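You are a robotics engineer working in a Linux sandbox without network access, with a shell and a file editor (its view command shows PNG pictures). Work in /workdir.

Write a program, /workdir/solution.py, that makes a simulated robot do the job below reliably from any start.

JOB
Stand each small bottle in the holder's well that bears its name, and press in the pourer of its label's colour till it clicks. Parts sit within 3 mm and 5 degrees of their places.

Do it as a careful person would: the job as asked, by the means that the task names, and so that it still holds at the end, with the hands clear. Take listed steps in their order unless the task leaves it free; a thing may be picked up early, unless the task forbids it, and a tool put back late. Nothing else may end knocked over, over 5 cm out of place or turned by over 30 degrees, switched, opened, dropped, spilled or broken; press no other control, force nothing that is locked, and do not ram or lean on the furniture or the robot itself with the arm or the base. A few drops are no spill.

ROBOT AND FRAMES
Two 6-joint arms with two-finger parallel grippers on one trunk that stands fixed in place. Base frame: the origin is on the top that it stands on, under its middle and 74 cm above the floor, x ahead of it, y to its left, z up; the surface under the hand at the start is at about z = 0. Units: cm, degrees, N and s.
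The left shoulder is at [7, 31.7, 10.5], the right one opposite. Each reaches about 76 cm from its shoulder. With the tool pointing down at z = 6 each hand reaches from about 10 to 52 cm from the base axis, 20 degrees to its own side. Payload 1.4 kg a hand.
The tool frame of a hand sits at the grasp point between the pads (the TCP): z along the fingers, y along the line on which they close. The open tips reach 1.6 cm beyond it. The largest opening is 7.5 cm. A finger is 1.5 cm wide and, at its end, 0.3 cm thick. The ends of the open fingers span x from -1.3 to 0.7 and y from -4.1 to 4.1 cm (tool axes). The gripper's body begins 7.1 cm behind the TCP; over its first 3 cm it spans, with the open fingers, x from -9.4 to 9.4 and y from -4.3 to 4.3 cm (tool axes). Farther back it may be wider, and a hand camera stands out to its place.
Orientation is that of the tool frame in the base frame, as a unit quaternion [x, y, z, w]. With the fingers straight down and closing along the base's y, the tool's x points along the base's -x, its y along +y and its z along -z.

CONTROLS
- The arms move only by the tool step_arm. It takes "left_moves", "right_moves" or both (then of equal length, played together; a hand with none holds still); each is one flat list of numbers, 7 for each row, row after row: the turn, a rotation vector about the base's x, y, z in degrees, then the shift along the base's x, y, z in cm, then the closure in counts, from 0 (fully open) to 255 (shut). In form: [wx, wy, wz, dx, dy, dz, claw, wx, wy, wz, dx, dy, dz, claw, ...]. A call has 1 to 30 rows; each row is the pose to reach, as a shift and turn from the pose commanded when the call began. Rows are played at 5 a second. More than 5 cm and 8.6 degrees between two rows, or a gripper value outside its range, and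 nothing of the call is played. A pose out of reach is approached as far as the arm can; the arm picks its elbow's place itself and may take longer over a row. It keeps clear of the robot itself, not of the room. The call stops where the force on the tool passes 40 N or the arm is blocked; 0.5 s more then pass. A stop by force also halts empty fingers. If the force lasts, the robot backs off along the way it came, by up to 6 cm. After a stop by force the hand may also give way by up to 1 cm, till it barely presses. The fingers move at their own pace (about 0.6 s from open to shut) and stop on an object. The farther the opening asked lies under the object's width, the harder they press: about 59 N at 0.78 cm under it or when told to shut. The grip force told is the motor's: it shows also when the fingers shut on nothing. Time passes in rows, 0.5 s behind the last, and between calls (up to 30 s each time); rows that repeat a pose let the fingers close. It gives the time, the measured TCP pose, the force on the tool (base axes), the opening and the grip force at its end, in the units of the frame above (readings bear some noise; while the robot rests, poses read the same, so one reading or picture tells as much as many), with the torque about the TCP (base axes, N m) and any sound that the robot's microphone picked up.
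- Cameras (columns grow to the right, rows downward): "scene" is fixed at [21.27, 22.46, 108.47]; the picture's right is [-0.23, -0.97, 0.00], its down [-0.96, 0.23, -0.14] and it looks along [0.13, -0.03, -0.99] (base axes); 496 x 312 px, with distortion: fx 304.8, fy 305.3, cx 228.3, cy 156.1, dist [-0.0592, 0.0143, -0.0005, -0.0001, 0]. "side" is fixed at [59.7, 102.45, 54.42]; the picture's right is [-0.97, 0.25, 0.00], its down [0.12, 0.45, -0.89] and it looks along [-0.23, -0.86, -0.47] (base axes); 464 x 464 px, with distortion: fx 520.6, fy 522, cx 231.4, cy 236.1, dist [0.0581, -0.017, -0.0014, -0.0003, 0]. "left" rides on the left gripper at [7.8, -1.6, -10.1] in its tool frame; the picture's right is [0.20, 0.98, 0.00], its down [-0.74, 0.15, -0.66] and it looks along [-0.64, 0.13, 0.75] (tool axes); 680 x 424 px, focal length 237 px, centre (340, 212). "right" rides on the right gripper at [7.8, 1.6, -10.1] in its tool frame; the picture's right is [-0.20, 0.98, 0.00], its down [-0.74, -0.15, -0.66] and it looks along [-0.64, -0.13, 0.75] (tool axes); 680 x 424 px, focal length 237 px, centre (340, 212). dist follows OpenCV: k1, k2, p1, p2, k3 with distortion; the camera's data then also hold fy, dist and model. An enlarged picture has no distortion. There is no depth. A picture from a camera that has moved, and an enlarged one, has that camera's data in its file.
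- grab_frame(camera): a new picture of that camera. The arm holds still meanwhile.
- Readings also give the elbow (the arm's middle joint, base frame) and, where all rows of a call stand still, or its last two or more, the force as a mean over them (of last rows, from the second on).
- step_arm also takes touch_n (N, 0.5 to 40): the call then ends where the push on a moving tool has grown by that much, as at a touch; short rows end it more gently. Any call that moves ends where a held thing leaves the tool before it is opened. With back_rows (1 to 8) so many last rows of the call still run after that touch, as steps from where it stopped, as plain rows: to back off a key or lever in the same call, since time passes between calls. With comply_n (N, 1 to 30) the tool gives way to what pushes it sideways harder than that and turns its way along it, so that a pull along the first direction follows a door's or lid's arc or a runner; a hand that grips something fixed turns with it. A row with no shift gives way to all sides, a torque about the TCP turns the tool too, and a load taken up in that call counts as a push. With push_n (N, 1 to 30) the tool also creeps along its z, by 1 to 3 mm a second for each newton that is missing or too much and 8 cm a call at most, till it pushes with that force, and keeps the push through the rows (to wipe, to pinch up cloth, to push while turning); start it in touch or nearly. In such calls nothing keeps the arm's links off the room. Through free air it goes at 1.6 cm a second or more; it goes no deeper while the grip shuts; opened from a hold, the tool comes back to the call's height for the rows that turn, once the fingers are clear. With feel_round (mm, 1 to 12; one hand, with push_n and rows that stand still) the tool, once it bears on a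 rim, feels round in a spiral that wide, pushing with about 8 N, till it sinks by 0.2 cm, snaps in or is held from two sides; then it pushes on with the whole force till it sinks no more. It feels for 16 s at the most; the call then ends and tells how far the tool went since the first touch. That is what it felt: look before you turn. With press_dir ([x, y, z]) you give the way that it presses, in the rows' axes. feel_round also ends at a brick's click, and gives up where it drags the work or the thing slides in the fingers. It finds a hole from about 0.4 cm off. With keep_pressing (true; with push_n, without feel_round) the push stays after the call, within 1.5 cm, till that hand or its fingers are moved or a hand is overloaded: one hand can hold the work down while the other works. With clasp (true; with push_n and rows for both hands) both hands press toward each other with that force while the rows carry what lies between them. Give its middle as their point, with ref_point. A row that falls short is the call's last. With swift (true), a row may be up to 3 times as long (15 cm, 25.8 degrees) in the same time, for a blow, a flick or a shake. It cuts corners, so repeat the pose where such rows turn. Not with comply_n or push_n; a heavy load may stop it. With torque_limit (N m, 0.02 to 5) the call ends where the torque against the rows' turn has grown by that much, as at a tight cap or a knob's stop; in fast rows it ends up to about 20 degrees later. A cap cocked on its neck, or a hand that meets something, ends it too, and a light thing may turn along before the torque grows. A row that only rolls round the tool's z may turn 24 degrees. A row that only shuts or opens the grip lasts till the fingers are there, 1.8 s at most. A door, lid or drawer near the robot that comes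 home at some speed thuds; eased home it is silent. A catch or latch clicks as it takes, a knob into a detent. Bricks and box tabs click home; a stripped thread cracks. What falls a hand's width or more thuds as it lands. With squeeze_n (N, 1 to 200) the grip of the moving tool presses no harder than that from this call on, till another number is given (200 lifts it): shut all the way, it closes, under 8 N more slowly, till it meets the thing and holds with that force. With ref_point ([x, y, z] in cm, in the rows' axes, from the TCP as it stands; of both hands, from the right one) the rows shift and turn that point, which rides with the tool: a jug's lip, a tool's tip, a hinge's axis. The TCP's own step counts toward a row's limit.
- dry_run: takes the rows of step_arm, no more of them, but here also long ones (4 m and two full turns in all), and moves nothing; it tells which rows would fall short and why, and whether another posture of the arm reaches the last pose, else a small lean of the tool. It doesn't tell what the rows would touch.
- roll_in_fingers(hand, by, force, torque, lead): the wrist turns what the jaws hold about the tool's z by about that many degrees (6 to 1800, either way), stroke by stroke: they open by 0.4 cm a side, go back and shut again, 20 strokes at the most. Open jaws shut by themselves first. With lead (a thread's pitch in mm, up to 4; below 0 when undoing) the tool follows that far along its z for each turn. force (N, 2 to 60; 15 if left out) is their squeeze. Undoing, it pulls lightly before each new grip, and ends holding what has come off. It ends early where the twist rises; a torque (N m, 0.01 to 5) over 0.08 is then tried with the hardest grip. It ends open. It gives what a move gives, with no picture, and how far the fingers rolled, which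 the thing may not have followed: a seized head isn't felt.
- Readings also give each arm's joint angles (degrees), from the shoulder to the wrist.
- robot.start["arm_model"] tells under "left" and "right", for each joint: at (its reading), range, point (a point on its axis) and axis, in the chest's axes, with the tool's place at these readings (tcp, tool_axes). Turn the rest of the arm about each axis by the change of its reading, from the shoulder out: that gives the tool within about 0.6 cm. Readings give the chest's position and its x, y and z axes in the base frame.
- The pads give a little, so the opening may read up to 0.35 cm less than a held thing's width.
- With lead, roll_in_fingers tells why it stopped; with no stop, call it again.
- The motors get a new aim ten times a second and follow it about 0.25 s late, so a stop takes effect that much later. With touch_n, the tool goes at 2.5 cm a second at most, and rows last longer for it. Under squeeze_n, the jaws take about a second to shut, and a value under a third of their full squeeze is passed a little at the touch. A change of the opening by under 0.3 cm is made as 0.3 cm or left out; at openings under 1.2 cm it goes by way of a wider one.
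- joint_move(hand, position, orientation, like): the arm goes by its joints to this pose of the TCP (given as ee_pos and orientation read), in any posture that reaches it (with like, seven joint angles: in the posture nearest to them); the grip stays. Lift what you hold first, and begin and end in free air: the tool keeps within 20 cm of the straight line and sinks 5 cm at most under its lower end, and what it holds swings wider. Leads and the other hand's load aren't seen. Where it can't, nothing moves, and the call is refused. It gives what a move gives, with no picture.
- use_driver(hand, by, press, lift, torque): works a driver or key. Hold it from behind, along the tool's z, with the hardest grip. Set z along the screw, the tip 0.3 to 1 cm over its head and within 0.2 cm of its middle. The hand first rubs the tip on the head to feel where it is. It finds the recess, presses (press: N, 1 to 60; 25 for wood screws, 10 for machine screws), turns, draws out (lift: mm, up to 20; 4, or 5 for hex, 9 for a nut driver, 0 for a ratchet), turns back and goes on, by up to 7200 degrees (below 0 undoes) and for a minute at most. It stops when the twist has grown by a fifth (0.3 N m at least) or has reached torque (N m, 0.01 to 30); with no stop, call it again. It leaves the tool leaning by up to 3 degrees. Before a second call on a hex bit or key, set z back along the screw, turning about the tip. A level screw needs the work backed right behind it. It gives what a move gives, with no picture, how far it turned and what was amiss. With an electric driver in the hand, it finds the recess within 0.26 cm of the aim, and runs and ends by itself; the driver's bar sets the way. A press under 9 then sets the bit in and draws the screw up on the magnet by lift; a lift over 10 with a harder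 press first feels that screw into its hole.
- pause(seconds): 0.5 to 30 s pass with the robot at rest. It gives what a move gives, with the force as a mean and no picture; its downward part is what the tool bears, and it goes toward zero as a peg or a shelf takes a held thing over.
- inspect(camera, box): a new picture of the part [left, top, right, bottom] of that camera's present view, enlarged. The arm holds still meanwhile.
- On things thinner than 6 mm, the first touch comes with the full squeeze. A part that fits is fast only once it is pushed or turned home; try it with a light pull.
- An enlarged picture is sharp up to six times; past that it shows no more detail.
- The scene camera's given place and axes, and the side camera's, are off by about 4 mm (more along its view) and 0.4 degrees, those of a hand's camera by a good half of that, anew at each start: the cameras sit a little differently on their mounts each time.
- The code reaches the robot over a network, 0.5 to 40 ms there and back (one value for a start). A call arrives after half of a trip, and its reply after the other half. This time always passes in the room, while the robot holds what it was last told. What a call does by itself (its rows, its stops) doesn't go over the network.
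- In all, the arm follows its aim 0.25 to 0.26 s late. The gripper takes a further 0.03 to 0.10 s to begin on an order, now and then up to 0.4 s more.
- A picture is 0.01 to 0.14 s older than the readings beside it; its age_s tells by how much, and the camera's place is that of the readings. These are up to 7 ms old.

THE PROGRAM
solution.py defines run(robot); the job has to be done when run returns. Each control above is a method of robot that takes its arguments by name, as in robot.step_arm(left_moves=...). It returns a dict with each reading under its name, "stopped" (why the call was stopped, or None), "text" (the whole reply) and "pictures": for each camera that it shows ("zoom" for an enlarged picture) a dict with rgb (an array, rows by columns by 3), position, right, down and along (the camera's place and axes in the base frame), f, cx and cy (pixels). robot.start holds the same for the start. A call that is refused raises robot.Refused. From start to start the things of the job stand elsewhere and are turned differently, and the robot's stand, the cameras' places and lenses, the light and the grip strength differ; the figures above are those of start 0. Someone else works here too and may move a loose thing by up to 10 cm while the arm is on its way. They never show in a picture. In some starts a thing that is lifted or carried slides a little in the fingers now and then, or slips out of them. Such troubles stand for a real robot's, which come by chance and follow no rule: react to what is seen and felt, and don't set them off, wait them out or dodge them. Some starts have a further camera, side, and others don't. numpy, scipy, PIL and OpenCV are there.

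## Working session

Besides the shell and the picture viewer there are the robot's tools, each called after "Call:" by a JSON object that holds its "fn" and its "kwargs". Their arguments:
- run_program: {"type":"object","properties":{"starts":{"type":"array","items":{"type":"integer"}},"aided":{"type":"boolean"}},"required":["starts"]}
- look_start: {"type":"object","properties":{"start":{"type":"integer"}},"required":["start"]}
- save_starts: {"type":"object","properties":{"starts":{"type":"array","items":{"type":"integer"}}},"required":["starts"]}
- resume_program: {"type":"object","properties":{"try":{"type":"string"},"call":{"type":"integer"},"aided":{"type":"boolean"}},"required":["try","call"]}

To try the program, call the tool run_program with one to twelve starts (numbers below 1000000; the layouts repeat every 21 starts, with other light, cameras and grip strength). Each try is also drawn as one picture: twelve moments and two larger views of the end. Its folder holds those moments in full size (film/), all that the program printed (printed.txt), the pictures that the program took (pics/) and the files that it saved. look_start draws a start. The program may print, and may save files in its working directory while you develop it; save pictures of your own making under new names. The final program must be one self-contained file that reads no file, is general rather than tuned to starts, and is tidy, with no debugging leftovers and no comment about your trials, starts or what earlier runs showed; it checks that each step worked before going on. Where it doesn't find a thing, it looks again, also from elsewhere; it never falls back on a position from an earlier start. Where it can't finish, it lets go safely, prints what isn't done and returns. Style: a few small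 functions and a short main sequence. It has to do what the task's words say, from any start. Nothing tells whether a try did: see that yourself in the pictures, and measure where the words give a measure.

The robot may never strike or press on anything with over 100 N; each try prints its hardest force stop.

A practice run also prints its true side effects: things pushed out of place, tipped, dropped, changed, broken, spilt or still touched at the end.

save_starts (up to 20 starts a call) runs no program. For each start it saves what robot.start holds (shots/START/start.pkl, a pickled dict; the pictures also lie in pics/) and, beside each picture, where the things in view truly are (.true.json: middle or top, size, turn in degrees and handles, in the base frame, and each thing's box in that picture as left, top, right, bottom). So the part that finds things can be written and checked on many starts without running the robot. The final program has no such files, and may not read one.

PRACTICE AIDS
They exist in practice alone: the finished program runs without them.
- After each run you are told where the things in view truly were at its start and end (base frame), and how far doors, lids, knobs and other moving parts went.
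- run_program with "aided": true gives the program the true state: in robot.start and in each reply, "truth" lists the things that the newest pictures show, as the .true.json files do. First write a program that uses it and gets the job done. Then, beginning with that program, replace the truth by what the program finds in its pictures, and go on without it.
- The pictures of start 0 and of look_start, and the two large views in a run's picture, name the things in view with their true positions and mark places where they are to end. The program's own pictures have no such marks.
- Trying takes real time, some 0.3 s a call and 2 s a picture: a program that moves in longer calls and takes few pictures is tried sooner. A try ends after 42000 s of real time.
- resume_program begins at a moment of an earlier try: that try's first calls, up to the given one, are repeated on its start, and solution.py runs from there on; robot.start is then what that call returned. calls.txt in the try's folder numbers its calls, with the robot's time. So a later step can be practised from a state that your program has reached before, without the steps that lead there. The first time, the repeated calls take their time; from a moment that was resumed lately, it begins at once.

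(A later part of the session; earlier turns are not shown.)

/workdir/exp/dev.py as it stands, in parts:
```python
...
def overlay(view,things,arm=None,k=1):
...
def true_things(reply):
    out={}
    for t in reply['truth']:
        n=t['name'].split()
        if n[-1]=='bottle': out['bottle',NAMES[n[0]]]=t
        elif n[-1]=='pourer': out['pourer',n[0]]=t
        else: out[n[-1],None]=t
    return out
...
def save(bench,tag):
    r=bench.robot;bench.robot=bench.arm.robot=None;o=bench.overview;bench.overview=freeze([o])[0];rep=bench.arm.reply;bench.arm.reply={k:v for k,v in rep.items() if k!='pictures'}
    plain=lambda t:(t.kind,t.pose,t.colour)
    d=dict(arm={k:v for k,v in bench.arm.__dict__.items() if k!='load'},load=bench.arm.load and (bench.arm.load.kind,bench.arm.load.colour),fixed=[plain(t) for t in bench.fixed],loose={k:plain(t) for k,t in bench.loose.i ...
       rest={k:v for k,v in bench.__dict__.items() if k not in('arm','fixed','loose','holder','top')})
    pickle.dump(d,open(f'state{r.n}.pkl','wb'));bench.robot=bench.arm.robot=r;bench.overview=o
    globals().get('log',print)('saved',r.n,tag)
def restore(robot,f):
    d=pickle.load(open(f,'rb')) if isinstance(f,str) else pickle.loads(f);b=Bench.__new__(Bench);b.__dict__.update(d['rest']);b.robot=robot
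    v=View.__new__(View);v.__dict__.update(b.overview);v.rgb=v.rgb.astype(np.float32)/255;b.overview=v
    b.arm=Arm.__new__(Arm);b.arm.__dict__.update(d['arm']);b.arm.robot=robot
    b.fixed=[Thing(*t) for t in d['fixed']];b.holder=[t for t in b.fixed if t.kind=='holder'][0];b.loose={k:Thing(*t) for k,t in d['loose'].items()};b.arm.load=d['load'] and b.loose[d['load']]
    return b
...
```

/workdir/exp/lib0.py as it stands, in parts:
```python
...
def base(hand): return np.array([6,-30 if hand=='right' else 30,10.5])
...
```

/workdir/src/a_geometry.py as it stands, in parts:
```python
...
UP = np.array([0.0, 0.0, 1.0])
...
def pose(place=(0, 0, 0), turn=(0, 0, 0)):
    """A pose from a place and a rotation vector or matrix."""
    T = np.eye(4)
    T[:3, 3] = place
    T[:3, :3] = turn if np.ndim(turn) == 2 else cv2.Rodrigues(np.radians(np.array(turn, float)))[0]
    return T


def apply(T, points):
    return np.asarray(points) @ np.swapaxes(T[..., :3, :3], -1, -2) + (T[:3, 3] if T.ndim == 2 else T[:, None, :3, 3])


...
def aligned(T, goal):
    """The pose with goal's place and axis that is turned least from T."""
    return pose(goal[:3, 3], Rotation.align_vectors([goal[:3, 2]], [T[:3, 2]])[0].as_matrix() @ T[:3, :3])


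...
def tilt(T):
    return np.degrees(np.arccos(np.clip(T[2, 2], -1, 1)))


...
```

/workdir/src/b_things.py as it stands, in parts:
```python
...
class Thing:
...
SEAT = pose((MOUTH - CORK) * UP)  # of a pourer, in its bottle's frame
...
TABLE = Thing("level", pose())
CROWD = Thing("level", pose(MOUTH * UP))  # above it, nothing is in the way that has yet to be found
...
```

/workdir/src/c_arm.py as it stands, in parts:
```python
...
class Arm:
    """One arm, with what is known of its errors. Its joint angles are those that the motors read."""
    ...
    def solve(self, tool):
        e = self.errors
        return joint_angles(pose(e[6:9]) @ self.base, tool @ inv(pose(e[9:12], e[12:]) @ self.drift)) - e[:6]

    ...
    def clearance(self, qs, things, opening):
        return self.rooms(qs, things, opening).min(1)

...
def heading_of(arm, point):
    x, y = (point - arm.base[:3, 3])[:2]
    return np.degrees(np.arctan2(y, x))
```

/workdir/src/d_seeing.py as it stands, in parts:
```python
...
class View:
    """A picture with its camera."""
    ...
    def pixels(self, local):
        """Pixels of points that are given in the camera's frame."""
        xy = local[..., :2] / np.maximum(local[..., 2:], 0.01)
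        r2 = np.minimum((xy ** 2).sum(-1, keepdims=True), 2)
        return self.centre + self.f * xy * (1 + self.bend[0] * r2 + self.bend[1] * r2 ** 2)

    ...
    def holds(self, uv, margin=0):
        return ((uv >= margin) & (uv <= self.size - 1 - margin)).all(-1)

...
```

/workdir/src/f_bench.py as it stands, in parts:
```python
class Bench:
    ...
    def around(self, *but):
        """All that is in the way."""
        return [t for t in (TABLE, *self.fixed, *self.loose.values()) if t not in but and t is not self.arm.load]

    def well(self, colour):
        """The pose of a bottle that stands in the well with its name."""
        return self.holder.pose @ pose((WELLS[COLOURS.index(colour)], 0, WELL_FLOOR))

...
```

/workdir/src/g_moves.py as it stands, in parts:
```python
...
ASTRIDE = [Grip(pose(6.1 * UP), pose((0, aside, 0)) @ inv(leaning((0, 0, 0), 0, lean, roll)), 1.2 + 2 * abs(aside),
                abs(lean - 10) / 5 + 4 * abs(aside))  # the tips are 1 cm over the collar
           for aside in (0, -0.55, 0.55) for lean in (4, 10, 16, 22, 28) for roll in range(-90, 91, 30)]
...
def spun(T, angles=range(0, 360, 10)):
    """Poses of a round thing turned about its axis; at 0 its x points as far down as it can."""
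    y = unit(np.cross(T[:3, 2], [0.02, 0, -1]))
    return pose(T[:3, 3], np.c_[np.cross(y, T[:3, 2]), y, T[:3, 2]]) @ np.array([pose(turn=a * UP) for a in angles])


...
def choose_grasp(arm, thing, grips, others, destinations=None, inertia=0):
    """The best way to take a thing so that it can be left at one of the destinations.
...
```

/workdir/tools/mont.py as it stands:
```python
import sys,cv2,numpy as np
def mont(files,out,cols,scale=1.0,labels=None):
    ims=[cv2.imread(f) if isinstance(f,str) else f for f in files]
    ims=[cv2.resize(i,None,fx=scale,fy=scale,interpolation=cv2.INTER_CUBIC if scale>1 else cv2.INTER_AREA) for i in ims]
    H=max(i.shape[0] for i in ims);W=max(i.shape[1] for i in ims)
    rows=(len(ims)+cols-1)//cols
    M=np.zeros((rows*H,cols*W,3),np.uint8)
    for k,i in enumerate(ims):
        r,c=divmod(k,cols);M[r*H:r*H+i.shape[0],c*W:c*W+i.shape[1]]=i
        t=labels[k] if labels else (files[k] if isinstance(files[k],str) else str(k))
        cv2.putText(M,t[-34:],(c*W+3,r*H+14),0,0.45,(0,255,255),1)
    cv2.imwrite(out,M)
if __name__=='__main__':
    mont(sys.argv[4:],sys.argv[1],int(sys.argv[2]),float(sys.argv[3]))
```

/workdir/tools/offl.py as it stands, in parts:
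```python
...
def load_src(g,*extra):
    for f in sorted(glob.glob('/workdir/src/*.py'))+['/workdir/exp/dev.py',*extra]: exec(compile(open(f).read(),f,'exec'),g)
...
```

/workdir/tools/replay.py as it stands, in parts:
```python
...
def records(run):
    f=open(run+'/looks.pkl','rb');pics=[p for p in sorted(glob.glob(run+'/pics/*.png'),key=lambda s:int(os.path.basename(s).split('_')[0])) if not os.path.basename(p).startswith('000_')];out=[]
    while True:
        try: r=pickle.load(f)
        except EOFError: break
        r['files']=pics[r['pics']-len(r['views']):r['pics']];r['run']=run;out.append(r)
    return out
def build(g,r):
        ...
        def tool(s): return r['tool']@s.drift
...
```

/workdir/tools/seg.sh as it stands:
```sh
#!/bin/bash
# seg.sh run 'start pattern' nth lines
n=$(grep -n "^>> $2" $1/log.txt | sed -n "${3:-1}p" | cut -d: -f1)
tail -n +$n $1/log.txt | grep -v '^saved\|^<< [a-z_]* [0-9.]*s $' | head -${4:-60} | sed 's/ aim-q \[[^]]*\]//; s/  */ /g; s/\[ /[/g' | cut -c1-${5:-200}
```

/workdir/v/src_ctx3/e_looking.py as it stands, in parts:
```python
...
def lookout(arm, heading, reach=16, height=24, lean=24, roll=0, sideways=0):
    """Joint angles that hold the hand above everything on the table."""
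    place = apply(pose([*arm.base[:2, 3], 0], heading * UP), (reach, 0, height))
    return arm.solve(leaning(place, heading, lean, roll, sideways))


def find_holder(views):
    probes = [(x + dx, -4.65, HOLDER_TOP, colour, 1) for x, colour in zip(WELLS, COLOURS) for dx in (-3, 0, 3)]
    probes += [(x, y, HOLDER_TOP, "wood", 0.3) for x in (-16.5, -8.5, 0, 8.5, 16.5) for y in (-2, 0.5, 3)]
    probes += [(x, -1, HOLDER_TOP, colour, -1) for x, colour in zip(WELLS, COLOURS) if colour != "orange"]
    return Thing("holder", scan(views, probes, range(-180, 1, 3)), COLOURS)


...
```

```bash
cd /workdir; grep -ln 'feel_round\|push_n' exp/*.py; grep -n 'feel_round\|push_n' exp/*.py | head; tools/seg.sh runs/029_start47 'insert green' 1 90 150 | tail -62
```

```text
490 t=759.0 n7 held [43.17 -19.35 12.98] F [-2.5 -1.9 2.1] op 2.86 
<< lower 4.8s 0.21495775702715925
491 t=761.3 n9 held [42.64 -19.41 13.38] F [-0.2 0.5 -1.6] op 2.86 
>> line_up green bottle
 look d091 hand [-0.08 0.05 -0.07 -0.24 0.11 0.14] | h 1.9 | pg [0.57 0.78] [0.01 -0.01 -0.01 0.32 -0.13 -0.28] | bg [0.3 0.09 0.88] [-0.05 0.03 -0. -
495 t=763.7 n8 held [43. -19.59 13.16] F [-1.4 -0.2 -0.7] op 2.86 
496 t=765.6 n7 held [42.97 -19.38 13.18] F [-2.4 -0.5 -0.4] op 2.86 
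 look d092 hand [-0.05 -0.02 0.04 -0.09 -0.09 0.02] | h 1.9 | pg [0.56 0.79] [0.02 -0. -0.03 0.12 -0.15 -0.01] | bg [0.19 0.12 0.89] [-0.04 0.01 -0. -
>> lower
500 t=767.8 n7 held [43.02 -19.28 13.07] F [-2.2 -0.2 -1.2] op 2.86 
501 t=769.8 n7 held [43.16 -19.32 12.99] F [-1.2 0.1 -0.1] op 2.86 
502 t=771.9 n8 held [43.75 -19.14 12.92] F [-0.2 0. 3.9] op 2.86 
<< lower 5.3s 0.2687771413227722
503 t=774.7 n11 held [42.83 -19.27 13.21] F [-0.6 -0.8 -2.1] op 2.86 
>> line_up green bottle
 look d093 hand [0. -0.1 -0.1 0.06 0.02 -0.08] | h 1.9 | pg [0.59 0.78] [-0.01 -0. -0. 0.08 0.23 -0.14] | bg [0.28 0.15 0.88] [0. -0. -0. -0.09 -0.06 
507 t=776.8 n7 held [42.49 -19.39 13.55] F [0.4 0.2 -0.9] op 2.86 
508 t=778.8 n7 held [42.32 -19.38 13.32] F [-0.7 -1.3 -1. ] op 2.86 
509 t=780.7 n7 held [42.27 -19.46 12.99] F [-1.4 -0.6 -1.3] op 2.86 
510 t=782.6 n7 held [42.34 -19.48 13.13] F [0.8 -0.6 -1.5] op 2.86 
 look d094 hand [0.02 0.04 -0.07 -0.08 -0.27 -0.35] | h 2.0 | pg [0.55 0.85] [0.01 0. 0. 0.07 -0.2 0.04] | bg [0.23 0.45 0.72] [-0.18 0.05 -0.01 0.21 
514 t=785.1 n8 held [42.27 -19.34 13.21] F [0. 0. -0.9] op 2.86 
515 t=787.0 n7 held [42.21 -19.46 13.17] F [0.8 0.4 -0.3] op 2.86 
516 t=788.9 n7 held [42.14 -19.4 13.19] F [-0.2 0.4 -1.9] op 2.86 
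517 t=790.9 n7 held [42.21 -19.37 13.28] F [0.6 -0.2 -0.9] op 2.86 
 look d095 hand [-0.06 0.01 -0. 0.11 -0.18 -0.16] | h 2.0 | pg [0.57 0.81] [0.02 -0. -0.03 0.09 0.25 -0.03] | bg [0.25 0.44 0.79] [-0.09 0.05 -0.01 0.
>> lower
521 t=793.2 n8 held [42.24 -19.41 12.79] F [-1. 0. -0.2] op 2.86 
522 t=795.4 n8 held [42.34 -19.27 12.51] F [-1.1 0.1 2.3] op 2.86 
523 t=797.3 n7 held [42.32 -19.4 12.07] F [-1.2 0.1 2.7] op 2.86 
524 t=799.2 n7 held [42.68 -19.21 12.08] F [0.7 0.1 2.3] op 2.86 
525 t=801.1 n7 held [42.87 -19.06 12.04] F [-0.9 -0.8 4.8] op 2.86 
<< lower 8.4s 1.1365266489910137
>> let_go
526 t=802.3 n3 held [42.93 -19.02 12.14] F [-0.57 -0.75 0.65] op 2.86 
527 t=804.0 n5 held [43.11 -19.07 15. ] F [-0.29 -0.44 -0.09] op 5.04 
528 t=806.3 n9 held [38.21 -19.89 18.49] F [0.3 -0.7 -0.6] op 5.04 
 look d096 hand [-0.16 0.01 0.03 -0.01 -0.32 0.11] | h 2.0 | bg [0.39 0.18 0.73] | pg [0.78 0.16] [-0.27 -0.03 -0.11 -1.38 6.71 -0. ]
>> press green pourer
>> reach_for green pourer
531 t=808.7 n5 held [38.04 -19.87 18.57] F [0.55 -0.39 -1.45] op 3.46 
532 t=811.5 n11 held [40.79 -20.09 22.44] F [-2.5 -0.2 -1.8] op 3.46 
 look d097 hand [-0.09 0.16 0.03 -0.16 -0.12 0.08] | h 5.0 | bg [0.28 0.31 0.15] | pg [0.9 0.26] [0.66 -0.15 0.15 1. -6.87 0. ]
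535 t=813.5 n5 held [41.22 -19.85 22.29] F [-2.53 -0.11 -2.24] op 3.46 
536 t=815.2 n6 held [42.05 -19.64 19.01] F [2. 0.8 1.9] op 3.46 
537 t=817.2 n7 held [42. -19.67 19.19] F [3. -0.1 1.4] op 3.46 
 look d098 hand [0.04 -0.2 -0.07 0.07 0.11 -0.17] | h 5.3 | bg [0.5 0.21 0.33] | pg [0.9 0.29] [-0.01 0. 0.02 0.14 0.2 -0. ]
540 t=819.4 n7 held [41.86 -19.7 19.27] F [2.6 0.7 1.8] op 3.46 
541 t=821.7 n9 held [42.82 -19.46 16.82] F [-0.4 -0.4 0.6] op 3.46 
<< reach_for 9.2s (1.2, 2.4)
542 t=823.4 n5 held [42.83 -19.43 16.69] F [-0.48 -0.07 0.58] op 1.44 
543 t=825.2 n6 held [42.69 -19.37 16.43] F [2.4 0.1 2.7] op 1.44 
544 t=826.5 n4 held [42.62 -19.36 16.21] F [1.18 0.25 7.66] op 1.44 
545 t=827.6 n3 held [42.56 -19.29 16.08] F [0.5 0.54 12.72] op 1.44 
546 t=828.7 n3 held [42.46 -19.34 15.97] F [0.06 0.15 13.55] op 1.42 
547 t=829.9 n3 held [42.34 -19.39 15.83] F [0.47 -0.14 19.11] op 1.42 
548 t=831.0 n3 held [42.26 -19.36 15.57] F [0.96 -0.24 20.74] op 1.39 {'heard': 'snap'}
549 t=832.7 n6 held [42.71 -19.44 16.22] F [-0.47 -0.07 4.61] op 1.44 
550 t=834.1 n4 held [42.59 -19.22 16.92] F [-1.7 -2.3 -1.6] op 1.44 
551 t=835.8 n5 held [42.57 -19.2 16.92] F [-2.58 -1.37 -1.6 ] op 3.46 
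552 t=837.9 n8 held [40.85 -19.68 21.43] F [0. -0.9 -1.6] op 3.46 
 look d099 hand [-0.12 0.03 -0.03 -0.12 -0.3 -0.21] | h 5.2 | bg [0.49 0.17 0.13] | pg [0.91 0.32] [0.27 -0.2 0.11 -0.43 -0.77 -0. ]
```

```bash
cd /workdir; for s in 50 51 52 53; do grep '^== survey' runs/029_start$s/log.txt | head -3 | sed 's/  */ /g; s/\[ /[/g; s/ pourer/P/g; s/ bottle/B/g'; done; tools/seg.sh runs/029_start51 'insert orange' 1 32 210 | grep -v '^[0-9]'; tools/seg.sh runs/029_start51 'set_aside orange' 2 50 210 | grep -v '^[0-9]'; ls runs/029_start51/*.pkl runs/029_start45/ runs/029_start45/pics
```

```text
== survey 77s | None block [27.6 -29.6 -0. ] 0 | blueB [28.7 8.6 6. ] 0 | orangeB [14.1 -7.6 6. ] 0 | greenB [50.7 -21.5 6. ] 0 | redB [59.1 -33.8 6. ] 0 | blueP [14.2 -23. 1.4] 90 | orangeP [43. -18.8 1.5] 91 | greenP [16.9 -41.5 1.5] 89 | redP [31.4 -6.2 1.5] 89
== survey 25s | None block [27.6 -29.6 -0. ] 0 | blueB [28.7 8.6 6. ] 0 | orangeB [14.1 -7.6 6. ] 0 | greenB [50.7 -21.5 6. ] 0 | redB [59.1 -33.8 6. ] 0 | blueP [14.3 -23.1 1.5] 90 | orangeP [43. -18.9 1.5] 91 | greenP [17. -41.6 1.5] 90 | redP [31.3 -6.2 1.5] 89
== survey 24s | None block [26.3 -31.5 -0. ] 0 | blueB [28.7 8.6 6. ] 0 | orangeB [14.1 -7.6 6. ] 0 | greenB [50.7 -21.5 6. ] 0 | redB [59.1 -33.7 6. ] 0 | blueP [13.8 -23.6 1.6] 90 | orangeP [29.4 -39.7 1.6] 90 | greenP [17. -41.5 1.4] 90 | redP [31.3 -6.2 1.5] 90
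== survey 124s | None block [24.2 -25.7 -0. ] 0 | blueB [10.5 -11. 6. ] 0 | orangeB [11. 4.3 6. ] 0 | greenB [29.4 -52.2 6. ] 0 | redB [49.5 -21. 6. ] 0 | blueP [49.4 -38.4 1.5] 90 | orangeP [26.4 1.8 1.5] 90 | greenP [36.4 -6.8 1.5] 89 | redP [17.7 -38.2 1.4] 90
== survey 95s | None block [24.2 -25.7 -0. ] 0 | blueB [10.5 -11. 6. ] 0 | orangeB [11. 4.3 6. ] 0 | greenB [29.4 -52.2 6. ] 0 | redB [49.5 -21. 6. ] 0 | blueP [49.4 -38.5 1.5] 90 | orangeP [36.1 1.2 2.4] 68 | greenP [38.3 -6.2 1.5] 90 | redP [17.7 -38.2 1.5] 90
== survey 50s | None block [24.2 -25.7 -0. ] 0 | blueB [24.2 -7.8 7. ] 0 | orangeB [30.4 -13.6 7. ] 1 | greenB [36.1 -20. 7. ] 0 | redB [42.1 -26. 7. ] 0 | blueP [24.2 -7.8 13.5] 2 | orangeP [18.6 7.1 1.5] 90 | greenP [31.2 -40. 1.5] 90 | redP [17.7 -38.2 1.5] 90
== survey 122s | None block [27.7 -22.5 -0. ] 0 | blueB [20.3 13.2 6. ] 0 | greenB [63.1 -21.1 6. ] 0 | redB [54.1 -17.9 6. ] 0 | blueP [39.3 -16.6 3.7] 1 | orangeP [33.1 -1.2 1.5] 90 | greenP [25.1 -13. 1.6] 90 | redP [42.9 -39.2 1.4] 90
== survey 94s | None block [27.7 -22.5 -0. ] 0 | blueB [27.3 -4.8 7. ] 0 | greenB [34.2 -37. 6. ] 0 | redB [54.1 -17.8 6. ] 0 | blueP [19.1 -26.8 1.6] 89 | orangeP [28.9 -32.1 1.6] 89 | greenP [17.1 -12.1 1.6] 89 | redP [42.9 -39.1 1.5] 90
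== survey 90s | None block [27.7 -22.5 -0. ] 0 | blueB [27.4 -4.7 6.9] 1 | orangeB [29.7 -17.3 7. ] 0 | greenB [39.6 -16.7 7. ] 0 | redB [45.5 -22.6 7. ] 0 | blueP [16.8 -11.9 1.6] 90 | orangeP [45.2 -47.7 1.5] 88 | redP [42.9 -39.1 1.4] 90
== survey 37s | None block [31.2 -25.3 0. ] 0 | blueB [18.8 13.8 6. ] 0 | orangeB [35.9 1.9 6. ] 0 | greenB [57.4 -17.8 6. ] 0 | redB [59.4 -48.5 6. ] 0 | blueP [45.6 -8.2 1.4] 90 | orangeP [37. -42.1 1.5] 90 | greenP [24.7 -32.9 1.5] 90 | redP [19.2 -7.2 1.5] 90
== survey 23s | None block [31.2 -25.3 -0. ] 0 | blueB [25.5 2.9 6. ] 0 | orangeB [35.9 1.9 6. ] 0 | greenB [57.3 -17.8 6. ] 0 | redB [59.4 -48.4 6. ] 0 | blueP [14.5 -20.4 1.5] 90 | orangeP [42.3 -47.6 1.6] 90 | greenP [24.7 -32.9 1.5] 90 | redP [18.4 -0.4 1.5] 90
== survey 23s | None block [31.2 -25.3 0. ] 0 | blueB [25.4 2.8 6. ] 0 | orangeB [35.9 1.9 6. ] 0 | greenB [57.4 -17.8 6. ] 0 | redB [59.4 -48.5 6. ] 0 | blueP [14.5 -20.4 1.5] 90 | orangeP [42.3 -47.6 1.6] 90 | greenP [24.7 -32.9 1.5] 89 | redP [18.2 -0.9 1.5] 90
>> insert orange pourer
>> take orange pourer
>> reach_for orange pourer
 look d095 hand [-0.02 -0.05 0.03 -0.45 0.05 0.08] | h 3.2 | po [1. 0.06] [0.08 0.65 0.03 0.18 0.62 -13.26]
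 look d096 hand [0.19 -0.09 -0.06 -0.24 -0.04 -0.34] | h 1.8 | po [0.91 0.05] [0.02 0.07 0.02 0.15 0.36 -0.39]
<< reach_for 11.5s (3, 1.0)
>> bring
>> line_up orange bottle
 look d097 hand [-0.23 -0.03 -0.22 0.29 -0.37 0.61] | h 1.6 | po [0.54 0.27] [-0.13 0.17 0.17 -0.56 -0.35 1.71] | bo [0.35 0.03 0.9 ] [0.02 0.08 -0. 0.05 0.34 0. ]
 look d098 hand [-0.81 0.22 -0.14 -0.17 -1.42 1.26] | h 1.3 | po [0.58 0.35] [0.1 0.02 -0.13 -0.05 -0.45 0.31] | bo [0.35 0.39 0.87] [0.14 0.13 0. -0.27 0.45 0. ]
 look d099 hand [-0.11 0.03 -0.12 0.5 -0.84 -0.36] | h 1.3 | po [0.64 0.27] [0.23 -0. -0.64 -0.06 8.74 0.1 ] | bo [0.43 0.43 0.86] [-0.09 0.02 -0. -0.09 0.63 0. ]
>> set_aside orange pourer
>> take orange pourer
>> reach_for orange pourer
 look d056 hand [-0.02 -0.04 -0.1 -0.2 -0.4 -0.25] | h 3.3 | po [0.67 0.16] [0.29 -0.19 -0.51 -2.2 2.85 10.24] | pg [0.63 0.5 ] 
 look d057 hand [-0.17 0.07 0.07 0.19 -0.01 0.28] | h 1.8 | po [0.58 0.18] [0.2 -0.04 -0.01 -0.02 0.01 1.67] | pg [0.61 0.42] 
<< reach_for 20.4s (3, 1.75)
>> bring
 look d058 hand [0.15 -0.15 -0.09 -0.32 -0.13 -0.17] | h 6.4 | po [0.88 0.07] [-0.19 0. 0.49 0.22 -1.12 1.27]
>> lower
<< lower 3.0s 0.9432663031683717
>> let_go
 look d059 hand [-0.08 -0.03 -0.04 0.09 0.15 -0.07] | h 4.0 | po [0.8 0.19] [0.22 0.04 0. 0.01 0.04 8.02]
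>> set_aside green pourer
>> take green pourer
>> reach_for green pourer
 look d060 hand [0.07 0.18 0.21 0.19 -0.2 -0.01] | h 6.7 | pg [0.8 0.83] [-0.17 -0.09 0.03 0.32 0.15 1.55]
 look d061 hand [0.12 -0.18 -0.01 -0.27 -0.02 -0.28] | h 5.4 | pg [0.79 0.84] [-0.04 0.04 0.03 0.29 0.14 -0.01]
<< reach_for 11.1s (3, 0.25)
>> bring
 look d062 hand [0.45 0.38 0.18 -0.23 -0.66 -0.13] | h 4.4 | pg [0.85 0.77] [0.03 -0.02 -0.05 0.23 1.13 0.21]
>> lower
runs/029_start51/looks.pkl
runs/029_start51/state138.pkl
runs/029_start51/state164.pkl
runs/029_start51/state189.pkl
runs/029_start51/state224.pkl
runs/029_start51/state259.pkl
runs/029_start51/state299.pkl
runs/029_start51/state333.pkl
runs/029_start51/state385.pkl
runs/029_start51/state406.pkl
runs/029_start51/state448.pkl
runs/029_start51/state449.pkl
runs/029_start51/state498.pkl
runs/029_start51/state534.pkl
runs/029_start51/state555.pkl
runs/029_start51/state593.pkl
runs/029_start51/state618.pkl
runs/029_start51/state664.pkl
runs/029_start51/state72.pkl
runs/029_start51/state78.pkl

runs/029_start45/:
calls.txt
film
film.png
log.txt
looks.pkl
pics
printed.txt
solution.py

runs/029_start45/pics:
000_left.json
000_left.png
000_right.json
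000_right.png
000_scene.json
000_scene.png
000_side.json
000_side.png
003_scene.json
003_scene.png
004_zoom.json
004_zoom.png
005_zoom.json
005_zoom.png
007_scene.json
007_scene.png
008_zoom.json
008_zoom.png
009_zoom.json
009_zoom.png
012_scene.json
012_scene.png
013_zoom.json
013_zoom.png
014_zoom.json
014_zoom.png
```

```bash
cd /workdir; ls runs/029_start52/pics/*.png | sed -n 14,26p | tr '\n' ' '; python3 tools/mont.py v/m.png 4 0.55 $(ls runs/029_start52/pics/*.png | sed -n 14,24p) runs/029_start45/pics/004_zoom.png runs/029_start45/pics/005_zoom.png runs/029_start45/pics/008_zoom.png runs/029_start45/pics/009_zoom.png
```

```text
runs/029_start52/pics/024_right.png runs/029_start52/pics/026_right.png runs/029_start52/pics/029_right.png runs/029_start52/pics/030_zoom.png runs/029_start52/pics/031_zoom.png runs/029_start52/pics/033_right.png runs/029_start52/pics/036_right.png runs/029_start52/pics/037_zoom.png runs/029_start52/pics/038_zoom.png runs/029_start52/pics/040_right.png runs/029_start52/pics/043_right.png runs/029_start52/pics/046_right.png runs/029_start52/pics/048_right.png 
```

View /workdir/v/m.png

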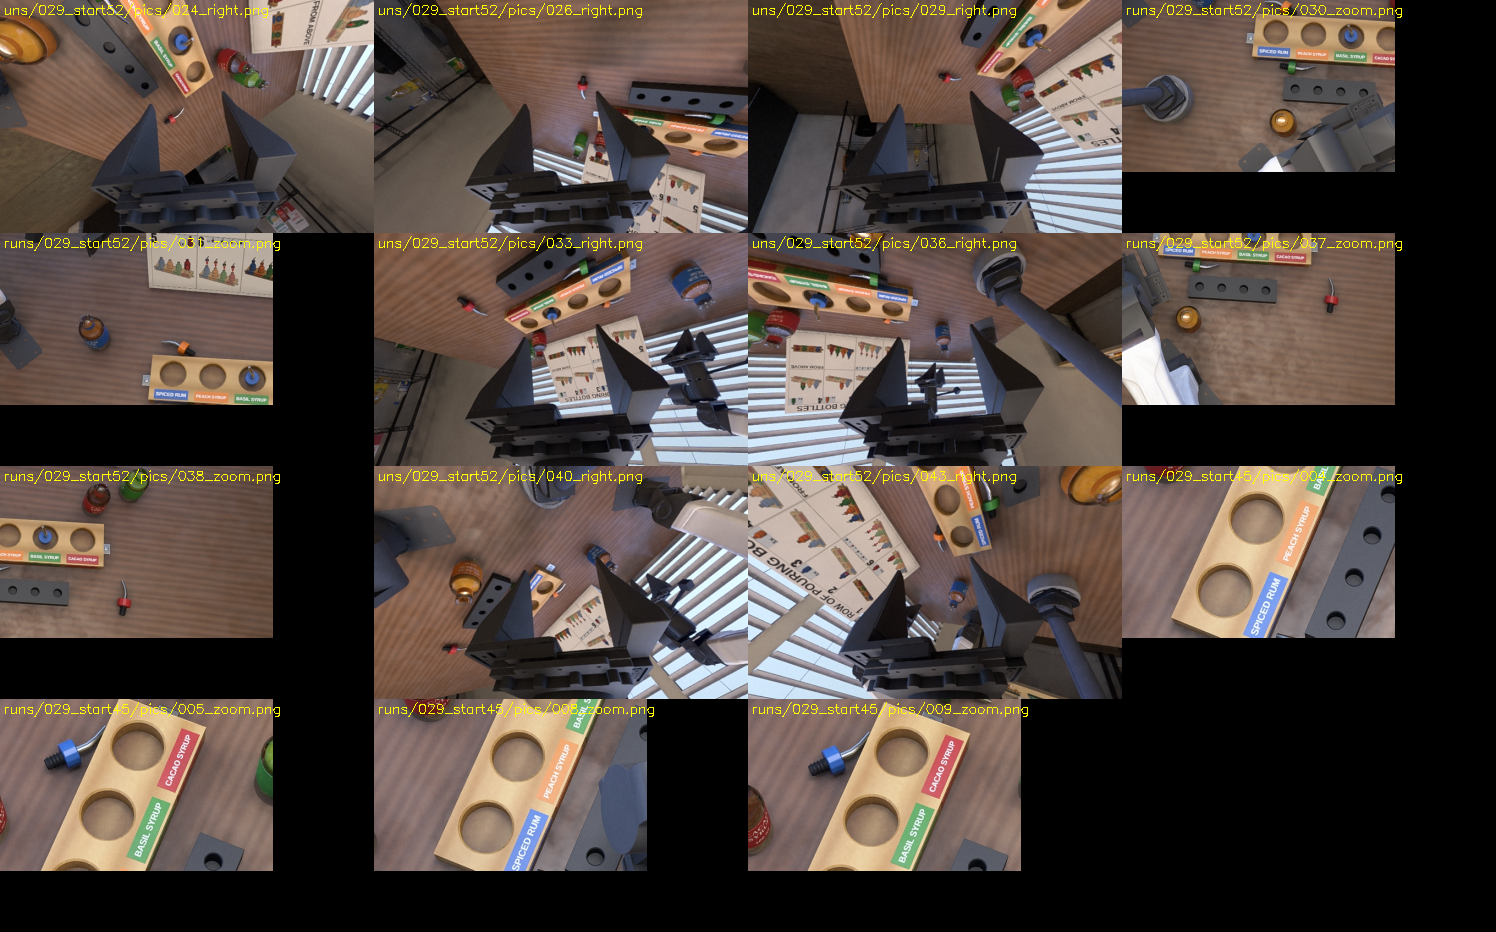

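```bash
cd /workdir; cat > exp/t36.py <<'E'
from tools.offl import *
load_src(globals());G=globals()
pts=[];heads=[]
for s in list(range(21))+[28]:
    if not os.path.exists(f'shots/{s}/start.pkl'): continue
    class R: start=pickle.load(open(f'shots/{s}/start.pkl','rb'))
    h=find_holder([View(R.start['pictures']['scene'])]);arm=min([Arm(R,x) for x in('left','right')],key=lambda a:norm(a.base[:2,3]-h.pose[:2,3]))
    T=true_things({'truth':[x for f in glob.glob(f'shots/{s}/pics/*.true.json') for x in json.load(open(f))['things']]})
    hh=heading_of(arm,h.pose[:3,3]);heads.append((s,arm.hand[0],round(hh*arm.side),round(norm((h.pose-arm.base)[:2,3]))))
    for k,t in T.items():
        if k[0] in('bottle','pourer'):
            c=np.array(t['centre']);pts.append((k[0]=='bottle',norm((c-arm.base[:3,3])[:2]),arm.side*((heading_of(arm,c)-hh+180)%360-180)))
print(heads);pts=np.array(pts);np.save('v/pts.npy',pts)
for b in (1,0):
    p=pts[pts[:,0]==b];print(b,np.histogram2d(p[:,1],p[:,2],[[0,15,20,25,30,40,50,60,80],[-180,-90,-60,-40,-20,0,20,40,60,90,180]])[0].astype(int))
E
python3 - < exp/t36.py
```

```text
[(0, 'l', 15, 27), (1, 'r', 20, 35), (2, 'l', 24, 37), (3, 'r', 38, 33), (5, 'r', 22, 35), (6, 'r', -32, 15), (8, 'r', 17, 30), (9, 'l', 69, 31), (10, 'r', 29, 35), (11, 'r', 43, 38), (12, 'r', 38, 33), (13, 'r', 34, 29), (14, 'r', 29, 58), (15, 'r', 45, 25), (16, 'r', 28, 34), (17, 'r', 19, 31), (18, 'l', 21, 36), (19, 'l', 39, 45), (28, 'r', 37, 34)]
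1 [[0 1 1 0 0 1 0 0 0 0]
 [0 0 0 0 0 1 1 0 0 0]
 [0 1 2 0 0 0 0 2 0 0]
 [0 0 2 0 0 2 1 1 0 0]
 [0 0 1 0 0 3 0 6 1 0]
 [0 1 1 3 5 8 6 6 1 0]
 [0 1 2 7 1 1 1 0 0 0]
 [0 0 0 2 2 0 0 0 0 0]]
0 [[0 1 0 1 2 0 1 0 0 0]
 [0 0 1 0 0 1 0 0 1 0]
 [0 0 0 1 0 0 3 0 0 0]
 [0 0 1 2 2 4 1 0 0 0]
 [0 1 4 1 8 2 3 0 1 0]
 [0 0 0 4 8 5 7 2 0 0]
 [0 0 0 3 1 0 0 0 0 0]
 [0 0 0 0 0 1 0 0 0 0]]
```

```bash
cd /workdir; cat > exp/t37.py <<'E'
from tools.offl import *
load_src(globals());G=globals()
class R: start=pickle.load(open('shots/8/start.pkl','rb'))
arm=Arm(R,'right');v=View(R.start['pictures']['right']);things=[CROWD,Thing('pole',pose())]
H=30
P=np.array([apply(pose([*arm.base[:2,3],0],(H+a)*UP),(r,0,4.7)) for r in range(11,66,4) for a in range(-80,71,10)])
def quality(q):
    v.pose=arm.tool(q)@arm.lens;L=apply(inv(v.pose),P);uv=v.pixels(L);d=P-v.pose[:3,3];dist=norm(d,axis=1)
    ok=(L[:,2]>3)&v.holds(uv,25)&~((np.abs(uv[:,0]-335)<90+(uv[:,1]-170)*.6)&(uv[:,1]>175))
    return ok*np.minimum(1,1.6*norm(d[:,:2],axis=1)/dist-.3).clip(0)*np.minimum(1,35/dist)
C=[(t,r,l,ro) for t in range(-70,61,10) for r in (16,22,28,34,40) for l in (5,15,24) for ro in (-105,-80,-40,0,40,80,105)]
Q=np.array([lookout(arm,H+t,r,24,l,ro) for t,r,l,ro in C]);ok=arm.clearance(Q,things,7.5)>2.5
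C=[c for c,o in zip(C,ok) if o];V=np.array([quality(q) for q in Q[ok]]);print(len(C))
def util(s): return (1-np.exp(-1.2*s)).sum(-1)
old=sum(quality(lookout(arm,H+t,r,roll=ro)) for t,r,ro in ((-10,28,-80),(-60,28,80),(-45,16,0),(0,17,0),(45,16,0),(60,28,-80),(10,28,80)))
np.set_printoptions(precision=1)
print(util(old)/len(P));print(old.reshape(14,-1))
sel=[]
for it in range(40):
    if len(sel)==7: sel.pop(0)
    sel.append(util(V[sel].sum(0)+V).argmax())
print([C[i] for i in sel],util(V[sel].sum(0))/len(P));print(V[sel].sum(0).reshape(14,-1))
E
python3 - < exp/t37.py
```

```text
370
0.769503510245322
[[0.7 0.7 0.7 0.7 0.6 1.3 1.2 1.2 1.1 1.1 0.7 0.6 0.6 0.5 0.5 0.4]
 [0.7 0.7 0.7 1.  1.8 1.8 1.8 1.8 1.  0.9 1.3 1.  1.1 1.  1.  0.3]
 [1.3 1.3 1.4 1.5 2.2 2.3 2.2 2.1 2.  1.5 1.5 1.6 1.5 1.5 0.9 0.8]
 [1.4 1.4 0.8 2.4 2.5 3.1 3.  3.  2.8 2.2 1.6 1.1 1.7 1.7 1.5 1.4]
 [0.8 0.8 1.8 2.6 2.8 2.9 3.3 3.2 2.3 2.5 2.7 2.1 1.4 1.9 1.7 1.5]
 [0.8 0.8 2.  2.7 2.9 3.  2.8 3.5 2.5 2.7 2.9 2.3 2.4 2.  1.8 1.7]
 [0.8 1.2 2.1 2.8 2.9 1.6 2.2 3.6 3.9 2.8 2.9 2.4 1.6 1.4 2.  1.8]
 [0.8 1.4 2.2 2.8 2.2 1.6 2.3 2.9 3.7 2.9 3.  1.6 1.6 1.4 1.3 1.5]
 [0.7 0.7 1.4 2.  1.5 1.5 1.4 2.1 2.9 2.9 2.1 1.4 0.8 2.2 1.4 0.8]
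 [0.7 0.7 1.4 1.4 0.7 1.4 1.4 2.1 2.1 2.8 2.1 1.3 0.7 1.4 1.4 0.7]
 [0.6 0.8 1.4 1.4 0.6 0.  1.4 2.  2.1 2.  2.  1.2 0.7 1.4 0.7 0.7]
 [0.6 0.8 1.3 1.3 0.6 0.  1.4 1.9 2.  1.4 1.9 1.1 0.6 0.7 0.7 0.6]
 [0.6 0.8 1.3 1.3 0.6 0.  1.3 1.9 1.9 1.3 1.8 1.1 0.6 0.7 0.7 0.6]
 [0.5 0.7 1.2 0.5 0.5 0.6 1.2 1.8 1.8 1.2 1.  1.  1.2 0.7 0.7 0.6]]
[(40, 22, 24, -80), (-30, 22, 24, 0), (-60, 34, 15, 105), (-20, 22, 24, 80), (30, 22, 24, 0), (-50, 22, 24, 105), (0, 22, 24, -40)] 0.8408433705741102
[[0.2 1.5 1.6 2.2 1.7 1.8 2.  2.1 2.2 2.3 2.3 2.3 1.6 1.6 0.9 0.9]
 [1.3 1.3 2.  2.1 2.2 2.2 2.3 2.2 2.3 2.4 2.4 2.3 2.3 1.5 1.5 0.7]
 [1.1 1.9 1.9 2.1 2.2 2.3 1.3 1.3 1.3 1.3 2.5 2.4 2.3 1.5 1.5 0.7]
 [0.7 1.7 1.8 2.6 2.1 1.9 1.5 1.6 1.6 1.8 2.3 1.8 2.3 2.1 1.5 1.5]
 [0.7 2.2 2.5 2.1 2.4 2.2 1.6 2.4 1.8 1.8 2.6 2.4 2.2 2.8 1.4 1.4]
 [1.4 2.2 2.7 2.4 2.1 2.6 2.8 2.9 2.9 1.3 2.  1.9 2.5 3.  2.1 1.3]
 [2.1 2.2 2.2 2.6 1.5 2.1 3.1 3.1 3.1 1.5 1.5 2.  1.9 2.5 2.1 1.3]
 [2.  2.1 1.8 2.7 1.5 2.3 2.4 3.2 2.4 2.4 1.5 1.5 2.  2.  2.  2. ]
 [1.9 2.  1.9 2.1 1.5 2.3 2.3 3.2 2.4 2.4 1.6 1.5 2.  1.3 2.4 1.9]
 [1.3 1.3 1.9 1.4 1.5 1.6 2.3 3.1 2.3 1.6 1.6 1.5 2.  1.2 1.8 1.3]
 [1.2 1.3 1.9 1.4 0.7 0.8 2.2 2.2 2.2 1.5 0.8 0.7 1.5 1.2 1.7 1.2]
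 [1.2 1.2 1.3 1.4 0.7 1.4 1.3 2.  2.  1.4 1.4 0.7 0.7 1.1 1.6 1.2]
 [1.1 1.1 1.3 1.4 0.7 1.3 1.3 1.2 1.9 1.3 1.3 0.7 0.7 1.  1.  1.1]
 [1.  1.1 0.7 1.4 0.6 1.2 1.2 1.8 1.2 1.2 1.2 0.6 0.7 1.  0.6 1. ]]
```

```bash
cd /workdir; grep '^== survey' runs/029_start48/log.txt | sed -n 2,4p | sed 's/  */ /g; s/\[ /[/g; s/ pourer/P/g; s/ bottle/B/g'; cat > exp/t38.py <<'E'
from tools.offl import *
from tools.replay import *
load_src(globals());G=globals()
run='runs/029_start48'
st=[l.split() for l in open(run+'/log.txt') if l.startswith('saved')]
n=[s[1] for s in st if s[2]=='press'][1];b=restore(None,f'{run}/state{n}.pkl');p=b.loose['pourer','orange'];print(n,p.pose,tilt(p.pose),b.loose['bottle','orange'].pose[:3,3])
others=b.around(p,TABLE)
for g in ASTRIDE[:35:3]:
    tools=spun(p.pose@g.part)@inv(g.held);c=b.arm.clearance(b.arm.solve(tools),[p],g.width+.6);print((c>.05).sum(),c.max().round(2),end=' | ')
R={r['id']:r for r in records(run)};ims=[]
for i in (67,79,83):
    a,vs,sp=build(G,R[i]);ims.append(overlay(vs[0],[t for t in b.loose.values() if t.colour=='orange'],a))
cv2.imwrite('v/m.png',np.hstack(ims[:2]))
E
python3 - < exp/t38.py;  tools/seg.sh runs/029_start48 'insert green' 1 60 170 | tail -42
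```

```text
== survey 21s | None block [30.3 -25.9 -0. ] 0 | blueB [30.1 -8. 7. ] 0 | orangeB [35.9 -14.1 7. ] 0 | greenB [42.2 -20. 7. ] 1 | redB [48.1 -26.1 7. ] 0 | blueP [30.1 -8. 13.7] 17 | orangeP [36.4 -14. 14.8] 0 | greenP [13.4 -15.8 1.5] 90 | redP [24.6 2.7 1.5] 90
== survey 41s | None block [30.3 -25.8 -0. ] 0 | blueB [30.1 -8. 7. ] 0 | orangeB [36.1 -14.1 7. ] 0 | greenB [42.1 -19.9 7. ] 0 | redB [48.1 -26.1 7. ] 0 | blueP [30.1 -8. 13.7] 17 | orangeP [36.5 -14.1 14.7] 10 | greenP [14.3 -23.6 1.5] 90 | redP [24.6 2.7 1.5] 90
== survey 21s | None block [30.3 -25.9 -0. ] 0 | blueB [30.1 -8. 7. ] 0 | orangeB [36.1 -14.1 7. ] 0 | greenB [42.1 -20. 7. ] 0 | redB [48.1 -26.1 7. ] 0 | blueP [30.1 -8. 13.7] 17 | orangeP [36.5 -14.1 14.7] 10 | greenP [17.7 -21.2 1.5] 90 | redP [24.6 2.7 1.5] 90
398 [[  0.94  -0.33   0.    36.44]
 [  0.33   0.94  -0.   -14.01]
 [ -0.     0.     1.    12.05]
 [  0.     0.     0.     1.  ]] 0.07998464036299374 [ 35.89 -14.03   1.  ]
0 -9.0 | 0 -9.0 | 0 -9.0 | 0 -0.32 | 0 -0.3 | 0 -0.32 | 2 0.25 | 0 -0.29 | 3 0.32 | 0 -0.31 | 3 0.11 | 0 -0.2 | 418 t=652.2 n25 held [42.5 -20.08 14.81] F [0.1 0.7 1.2] op 2.86 
>> line_up green bottle
 look d079 hand [-0.3 0.19 0.13 0.12 -0.15 0.03] | h 0.1 | pg [0.67 0.72] [-0.45 -0.22 0.56 1.46 -6.09 -2.96] | bg [0. 0.04 0.95] [0.04 -0.04 0. -0.04 0.06 -0. ]
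422 t=654.5 n8 held [42.16 -20.02 13.13] F [-1.9 -0.4 -0.9] op 2.86 
 look d080 hand [0.11 -0.03 -0.04 0.05 0.1 0.35] | h 1.6 | pg [0.85 0.75] [0.07 -0.01 -0.01 0.43 -1.42 -0.37] | bg [0.18 0. 1. ] [0. 0.11 -0. 0.1 -0.03 -0. ]
426 t=656.7 n7 held [42.46 -19.8 12.96] F [-3.5 -0.2 3.2] op 2.86 
427 t=658.8 n8 held [42.5 -19.86 12.81] F [-1.6 0.5 0.9] op 2.86 
428 t=660.7 n7 held [42.48 -19.85 12.8 ] F [0. 0.4 0.8] op 2.86 
429 t=662.9 n8 held [42.35 -19.84 12.82] F [1.7 0.2 0.5] op 2.86 
 look d081 hand [0.14 0.03 0.01 -0.02 0.09 0.12] | h 1.9 | pg [0.77 0.66] [-0.12 -0.02 0.08 0.16 0.63 -0.05] | bg [0.21 0.02 0.94] [0.01 0.01 -0. 0.06 -0.12 -0. ]
433 t=665.2 n8 held [42.24 -19.94 12.9 ] F [1. 1.5 1.1] op 2.86 
434 t=667.1 n7 held [42.08 -19.92 12.93] F [0.4 0.4 1.1] op 2.86 
435 t=669.1 n7 held [42.09 -19.98 12.94] F [0.8 1.1 0.7] op 2.86 
436 t=671.0 n7 held [42.07 -19.99 12.94] F [2.6 0.7 1.1] op 2.86 
 look d082 hand [0.15 0.08 -0.04 -0.53 0.65 -0.08] | h 1.7 | pg [0.73 1. ] [0.42 0.09 -0.45 -0.36 -2.52 0.64] | bg [0.29 0.45 0.73] [0.05 -0.02 0. 0.21 -0.37 0. ]
440 t=673.4 n8 held [41.63 -20.09 12.79] F [2. 0.5 0.8] op 2.86 
441 t=675.3 n7 held [41.63 -20.09 12.79] F [1.4 0. 0.3] op 2.86 
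442 t=677.2 n7 held [41.63 -20.09 12.8 ] F [-0.2 0.5 0.3] op 2.86 
443 t=679.1 n7 held [41.63 -20.09 12.8 ] F [0.5 1. 0.3] op 2.86 
 look d083 hand [0.25 0.04 -0.06 -0.31 1. -0.11] | h 1.8 | pg [0.67 0.91] [0.14 0.04 -0.25 -0.17 -1.22 0.23] | bg [0.23 0.14 0.89] [0.01 -0.03 0. 0.05 -0.43 -0. ]
447 t=681.3 n7 held [41.54 -20.15 12.74] F [1.2 0.6 -0.7] op 2.86 
448 t=683.2 n7 held [41.52 -20.1 12.76] F [0.7 0.5 -0.1] op 2.86 
449 t=685.4 n8 held [41.57 -20.21 12.73] F [0.6 -0.3 -0.3] op 2.86 
450 t=687.5 n8 held [41.57 -20.21 12.75] F [-0.5 0.6 0.3] op 2.86 
 look d084 hand [0. 0.03 0.02 -0.04 -0.01 0.01] | h 1.6 | pg [0.63 0.86] [0.03 0.04 -0.05 -0.05 -0.08 0.07] | bg [0.22 0.19 0.93] [0.04 -0. 0. 0.06 -0.1 -0. ]
454 t=689.6 n7 held [41.63 -20.11 12.9 ] F [1.4 0.6 0.3] op 2.86 
455 t=691.6 n7 held [41.64 -20.16 12.87] F [1.3 0.8 0. ] op 2.86 
456 t=693.5 n7 held [41.63 -20.16 12.88] F [0. 0.9 0.5] op 2.86 
457 t=695.4 n7 held [41.62 -20.13 12.88] F [0.1 0.1 0.4] op 2.86 
>> lower
458 t=697.6 n8 held [42.25 -19.87 12.04] F [-0.4 -0.6 1.5] op 2.86 
459 t=699.7 n8 held [42.05 -20.05 12.06] F [2.2 1.3 1.2] op 2.86 
460 t=702.0 n9 held [42.11 -20.08 12.16] F [0.3 0.9 -1.3] op 2.86 
461 t=704.0 n7 held [42.18 -19.97 12.29] F [0.8 0.5 0.1] op 2.86 
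<< lower 8.3s 0.9058531194539654
462 t=706.3 n9 held [42.3 -19.81 14.68] F [-0.1 -0.1 -1. ] op 2.86 
>> line_up green bottle
 look d085 hand [-0.44 -0.16 0.12 0.41 -0.52 -0.05] | h 0.2 | pg [0.68 0.84] [0.01 -0.01 -0.03 0.24 0.35 -0.37] | bg [0.04 0.04 0.95] [0.01 0.01 -0. -0.15 0.29 0. ]
466 t=708.6 n7 held [42.54 -19.71 13.13] F [-1.9 0.2 0.1] op 2.86 
467 t=710.9 n8 held [42.72 -19.73 13.85] F [1.8 -0.6 0.4] op 2.86 
468 t=712.8 n7 held [42.85 -19.8 14.03] F [-2.3 0.5 -1.4] op 2.86 
469 t=714.7 n7 held [43.01 -19.88 14.25] F [-1.7 0. -1.8] op 2.86 
```

View /workdir/v/m.png

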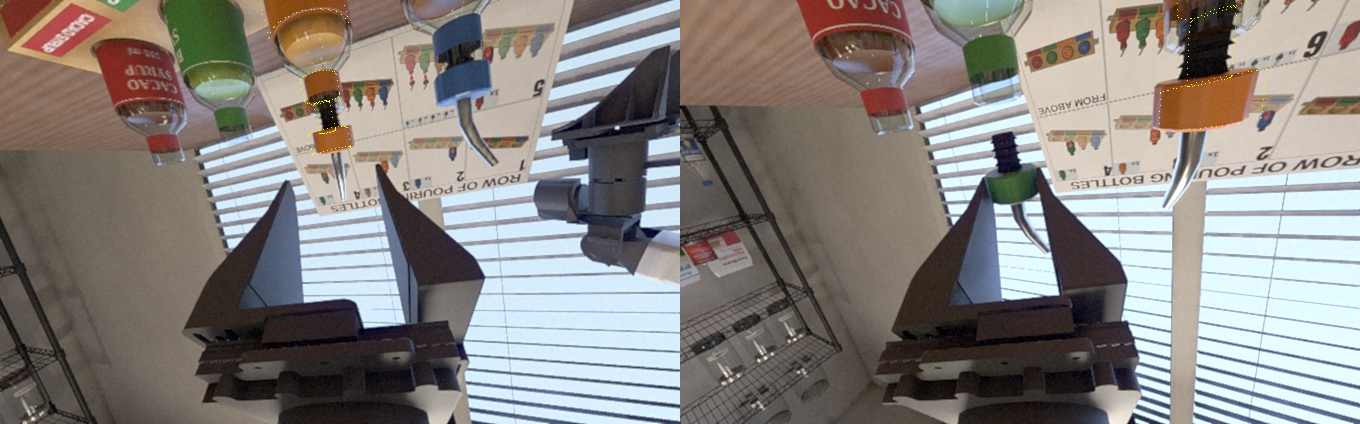

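```bash
cd /workdir; cat > exp/t39.py <<'E'
from tools.offl import *
load_src(globals());G=globals()
b=restore(None,'runs/029_start48/state398.pkl');p=b.loose['pourer','orange'];q=b.loose['pourer','blue']
f=lambda:'%.1f'%choose_grasp(b.arm,p,ASTRIDE,b.around(p,TABLE)).cost
print(f(),q.pose);q.pose=aligned(q.pose,b.well('blue')@SEAT);print(f())
p0=p.pose
for a in range(0,360,30):
    p.pose=p0@pose(turn=a*UP);print(a,f(),end=' | ')
E
python3 - < exp/t39.py
```

```text
4.1 [[-0.62 -0.73  0.29 29.26]
 [ 0.77 -0.64  0.02 -8.07]
 [ 0.17  0.24  0.96 11.04]
 [ 0.    0.    0.    1.  ]]
4.1
0 4.1 | 30 4.1 | 60 4.1 | 90 3.3 | 120 3.3 | 150 3.3 | 180 4.1 | 210 3.4 | 240 3.3 | 270 3.3 | 300 3.5 | 330 4.1 | 
```

```bash
cd /workdir; tools/seg.sh runs/029_start48 'press orange' 1 12 200;  tools/seg.sh runs/029_start48 'press orange' 2 12 200
```

```text
>> press orange pourer
>> reach_for orange pourer
399 t=615.9 n5 held [29.9 -15.42 24.14] F [-1.04 -0.77 -1.29] op 3.43 
400 t=619.5 n15 held [33.99 -15.3 23.44] F [-2.2 -0.5 -1.9] op 3.43 
 look d076 hand [-0.14 -0.01 0. 0.01 -0.05 0.32] | h 5.6 | bo [0.73 0.13 0.75] | po [0.83 0.46] [-0.38 -0.21 -0.05 -3.42 8.82 -0. ]
!! reach_for there is no way to reach the orange pourer
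!! press there is no way to reach the orange pourer
>> insert green pourer
>> take green pourer
>> reach_for green pourer
403 t=621.8 n5 held [33.96 -15.25 23.49] F [-1.16 -0.13 -0.73] op 5.23 
404 t=626.9 n23 held [14.26 -17.49 8.74] F [0.5 0.3 0.2] op 5.23 {'right hand out of reach, approached as far as the arm can': "row 22 (row 22: the arm would meet the robot's body; short by 1.2 cm and
>> press orange pourer
>> reach_for orange pourer
!! reach_for there is no way to reach the orange pourer
!! press there is no way to reach the orange pourer
>> insert green pourer
>> take green pourer
>> reach_for green pourer
681 t=993.7 n5 held [23.69 -8.55 24.52] F [-1. -0.82 -1.43] op 5.04 
682 t=996.4 n10 held [13.79 -21.33 8.24] F [1.1 0.4 1.2] op 5.04 
 look d123 hand [0.12 -0.59 -0.13 -0.37 -0.29 -0.18] | h 5.3 | pg [1. 1.] [0.1 -0.07 -0. 0.11 0.03 0.48]
685 t=998.3 n5 held [13.9 -21.91 8.1 ] F [0.77 0.2 0.88] op 5.04 
686 t=1000.2 n7 held [14.33 -21.95 5.08] F [-0.8 0.9 0.6] op 5.04 
```

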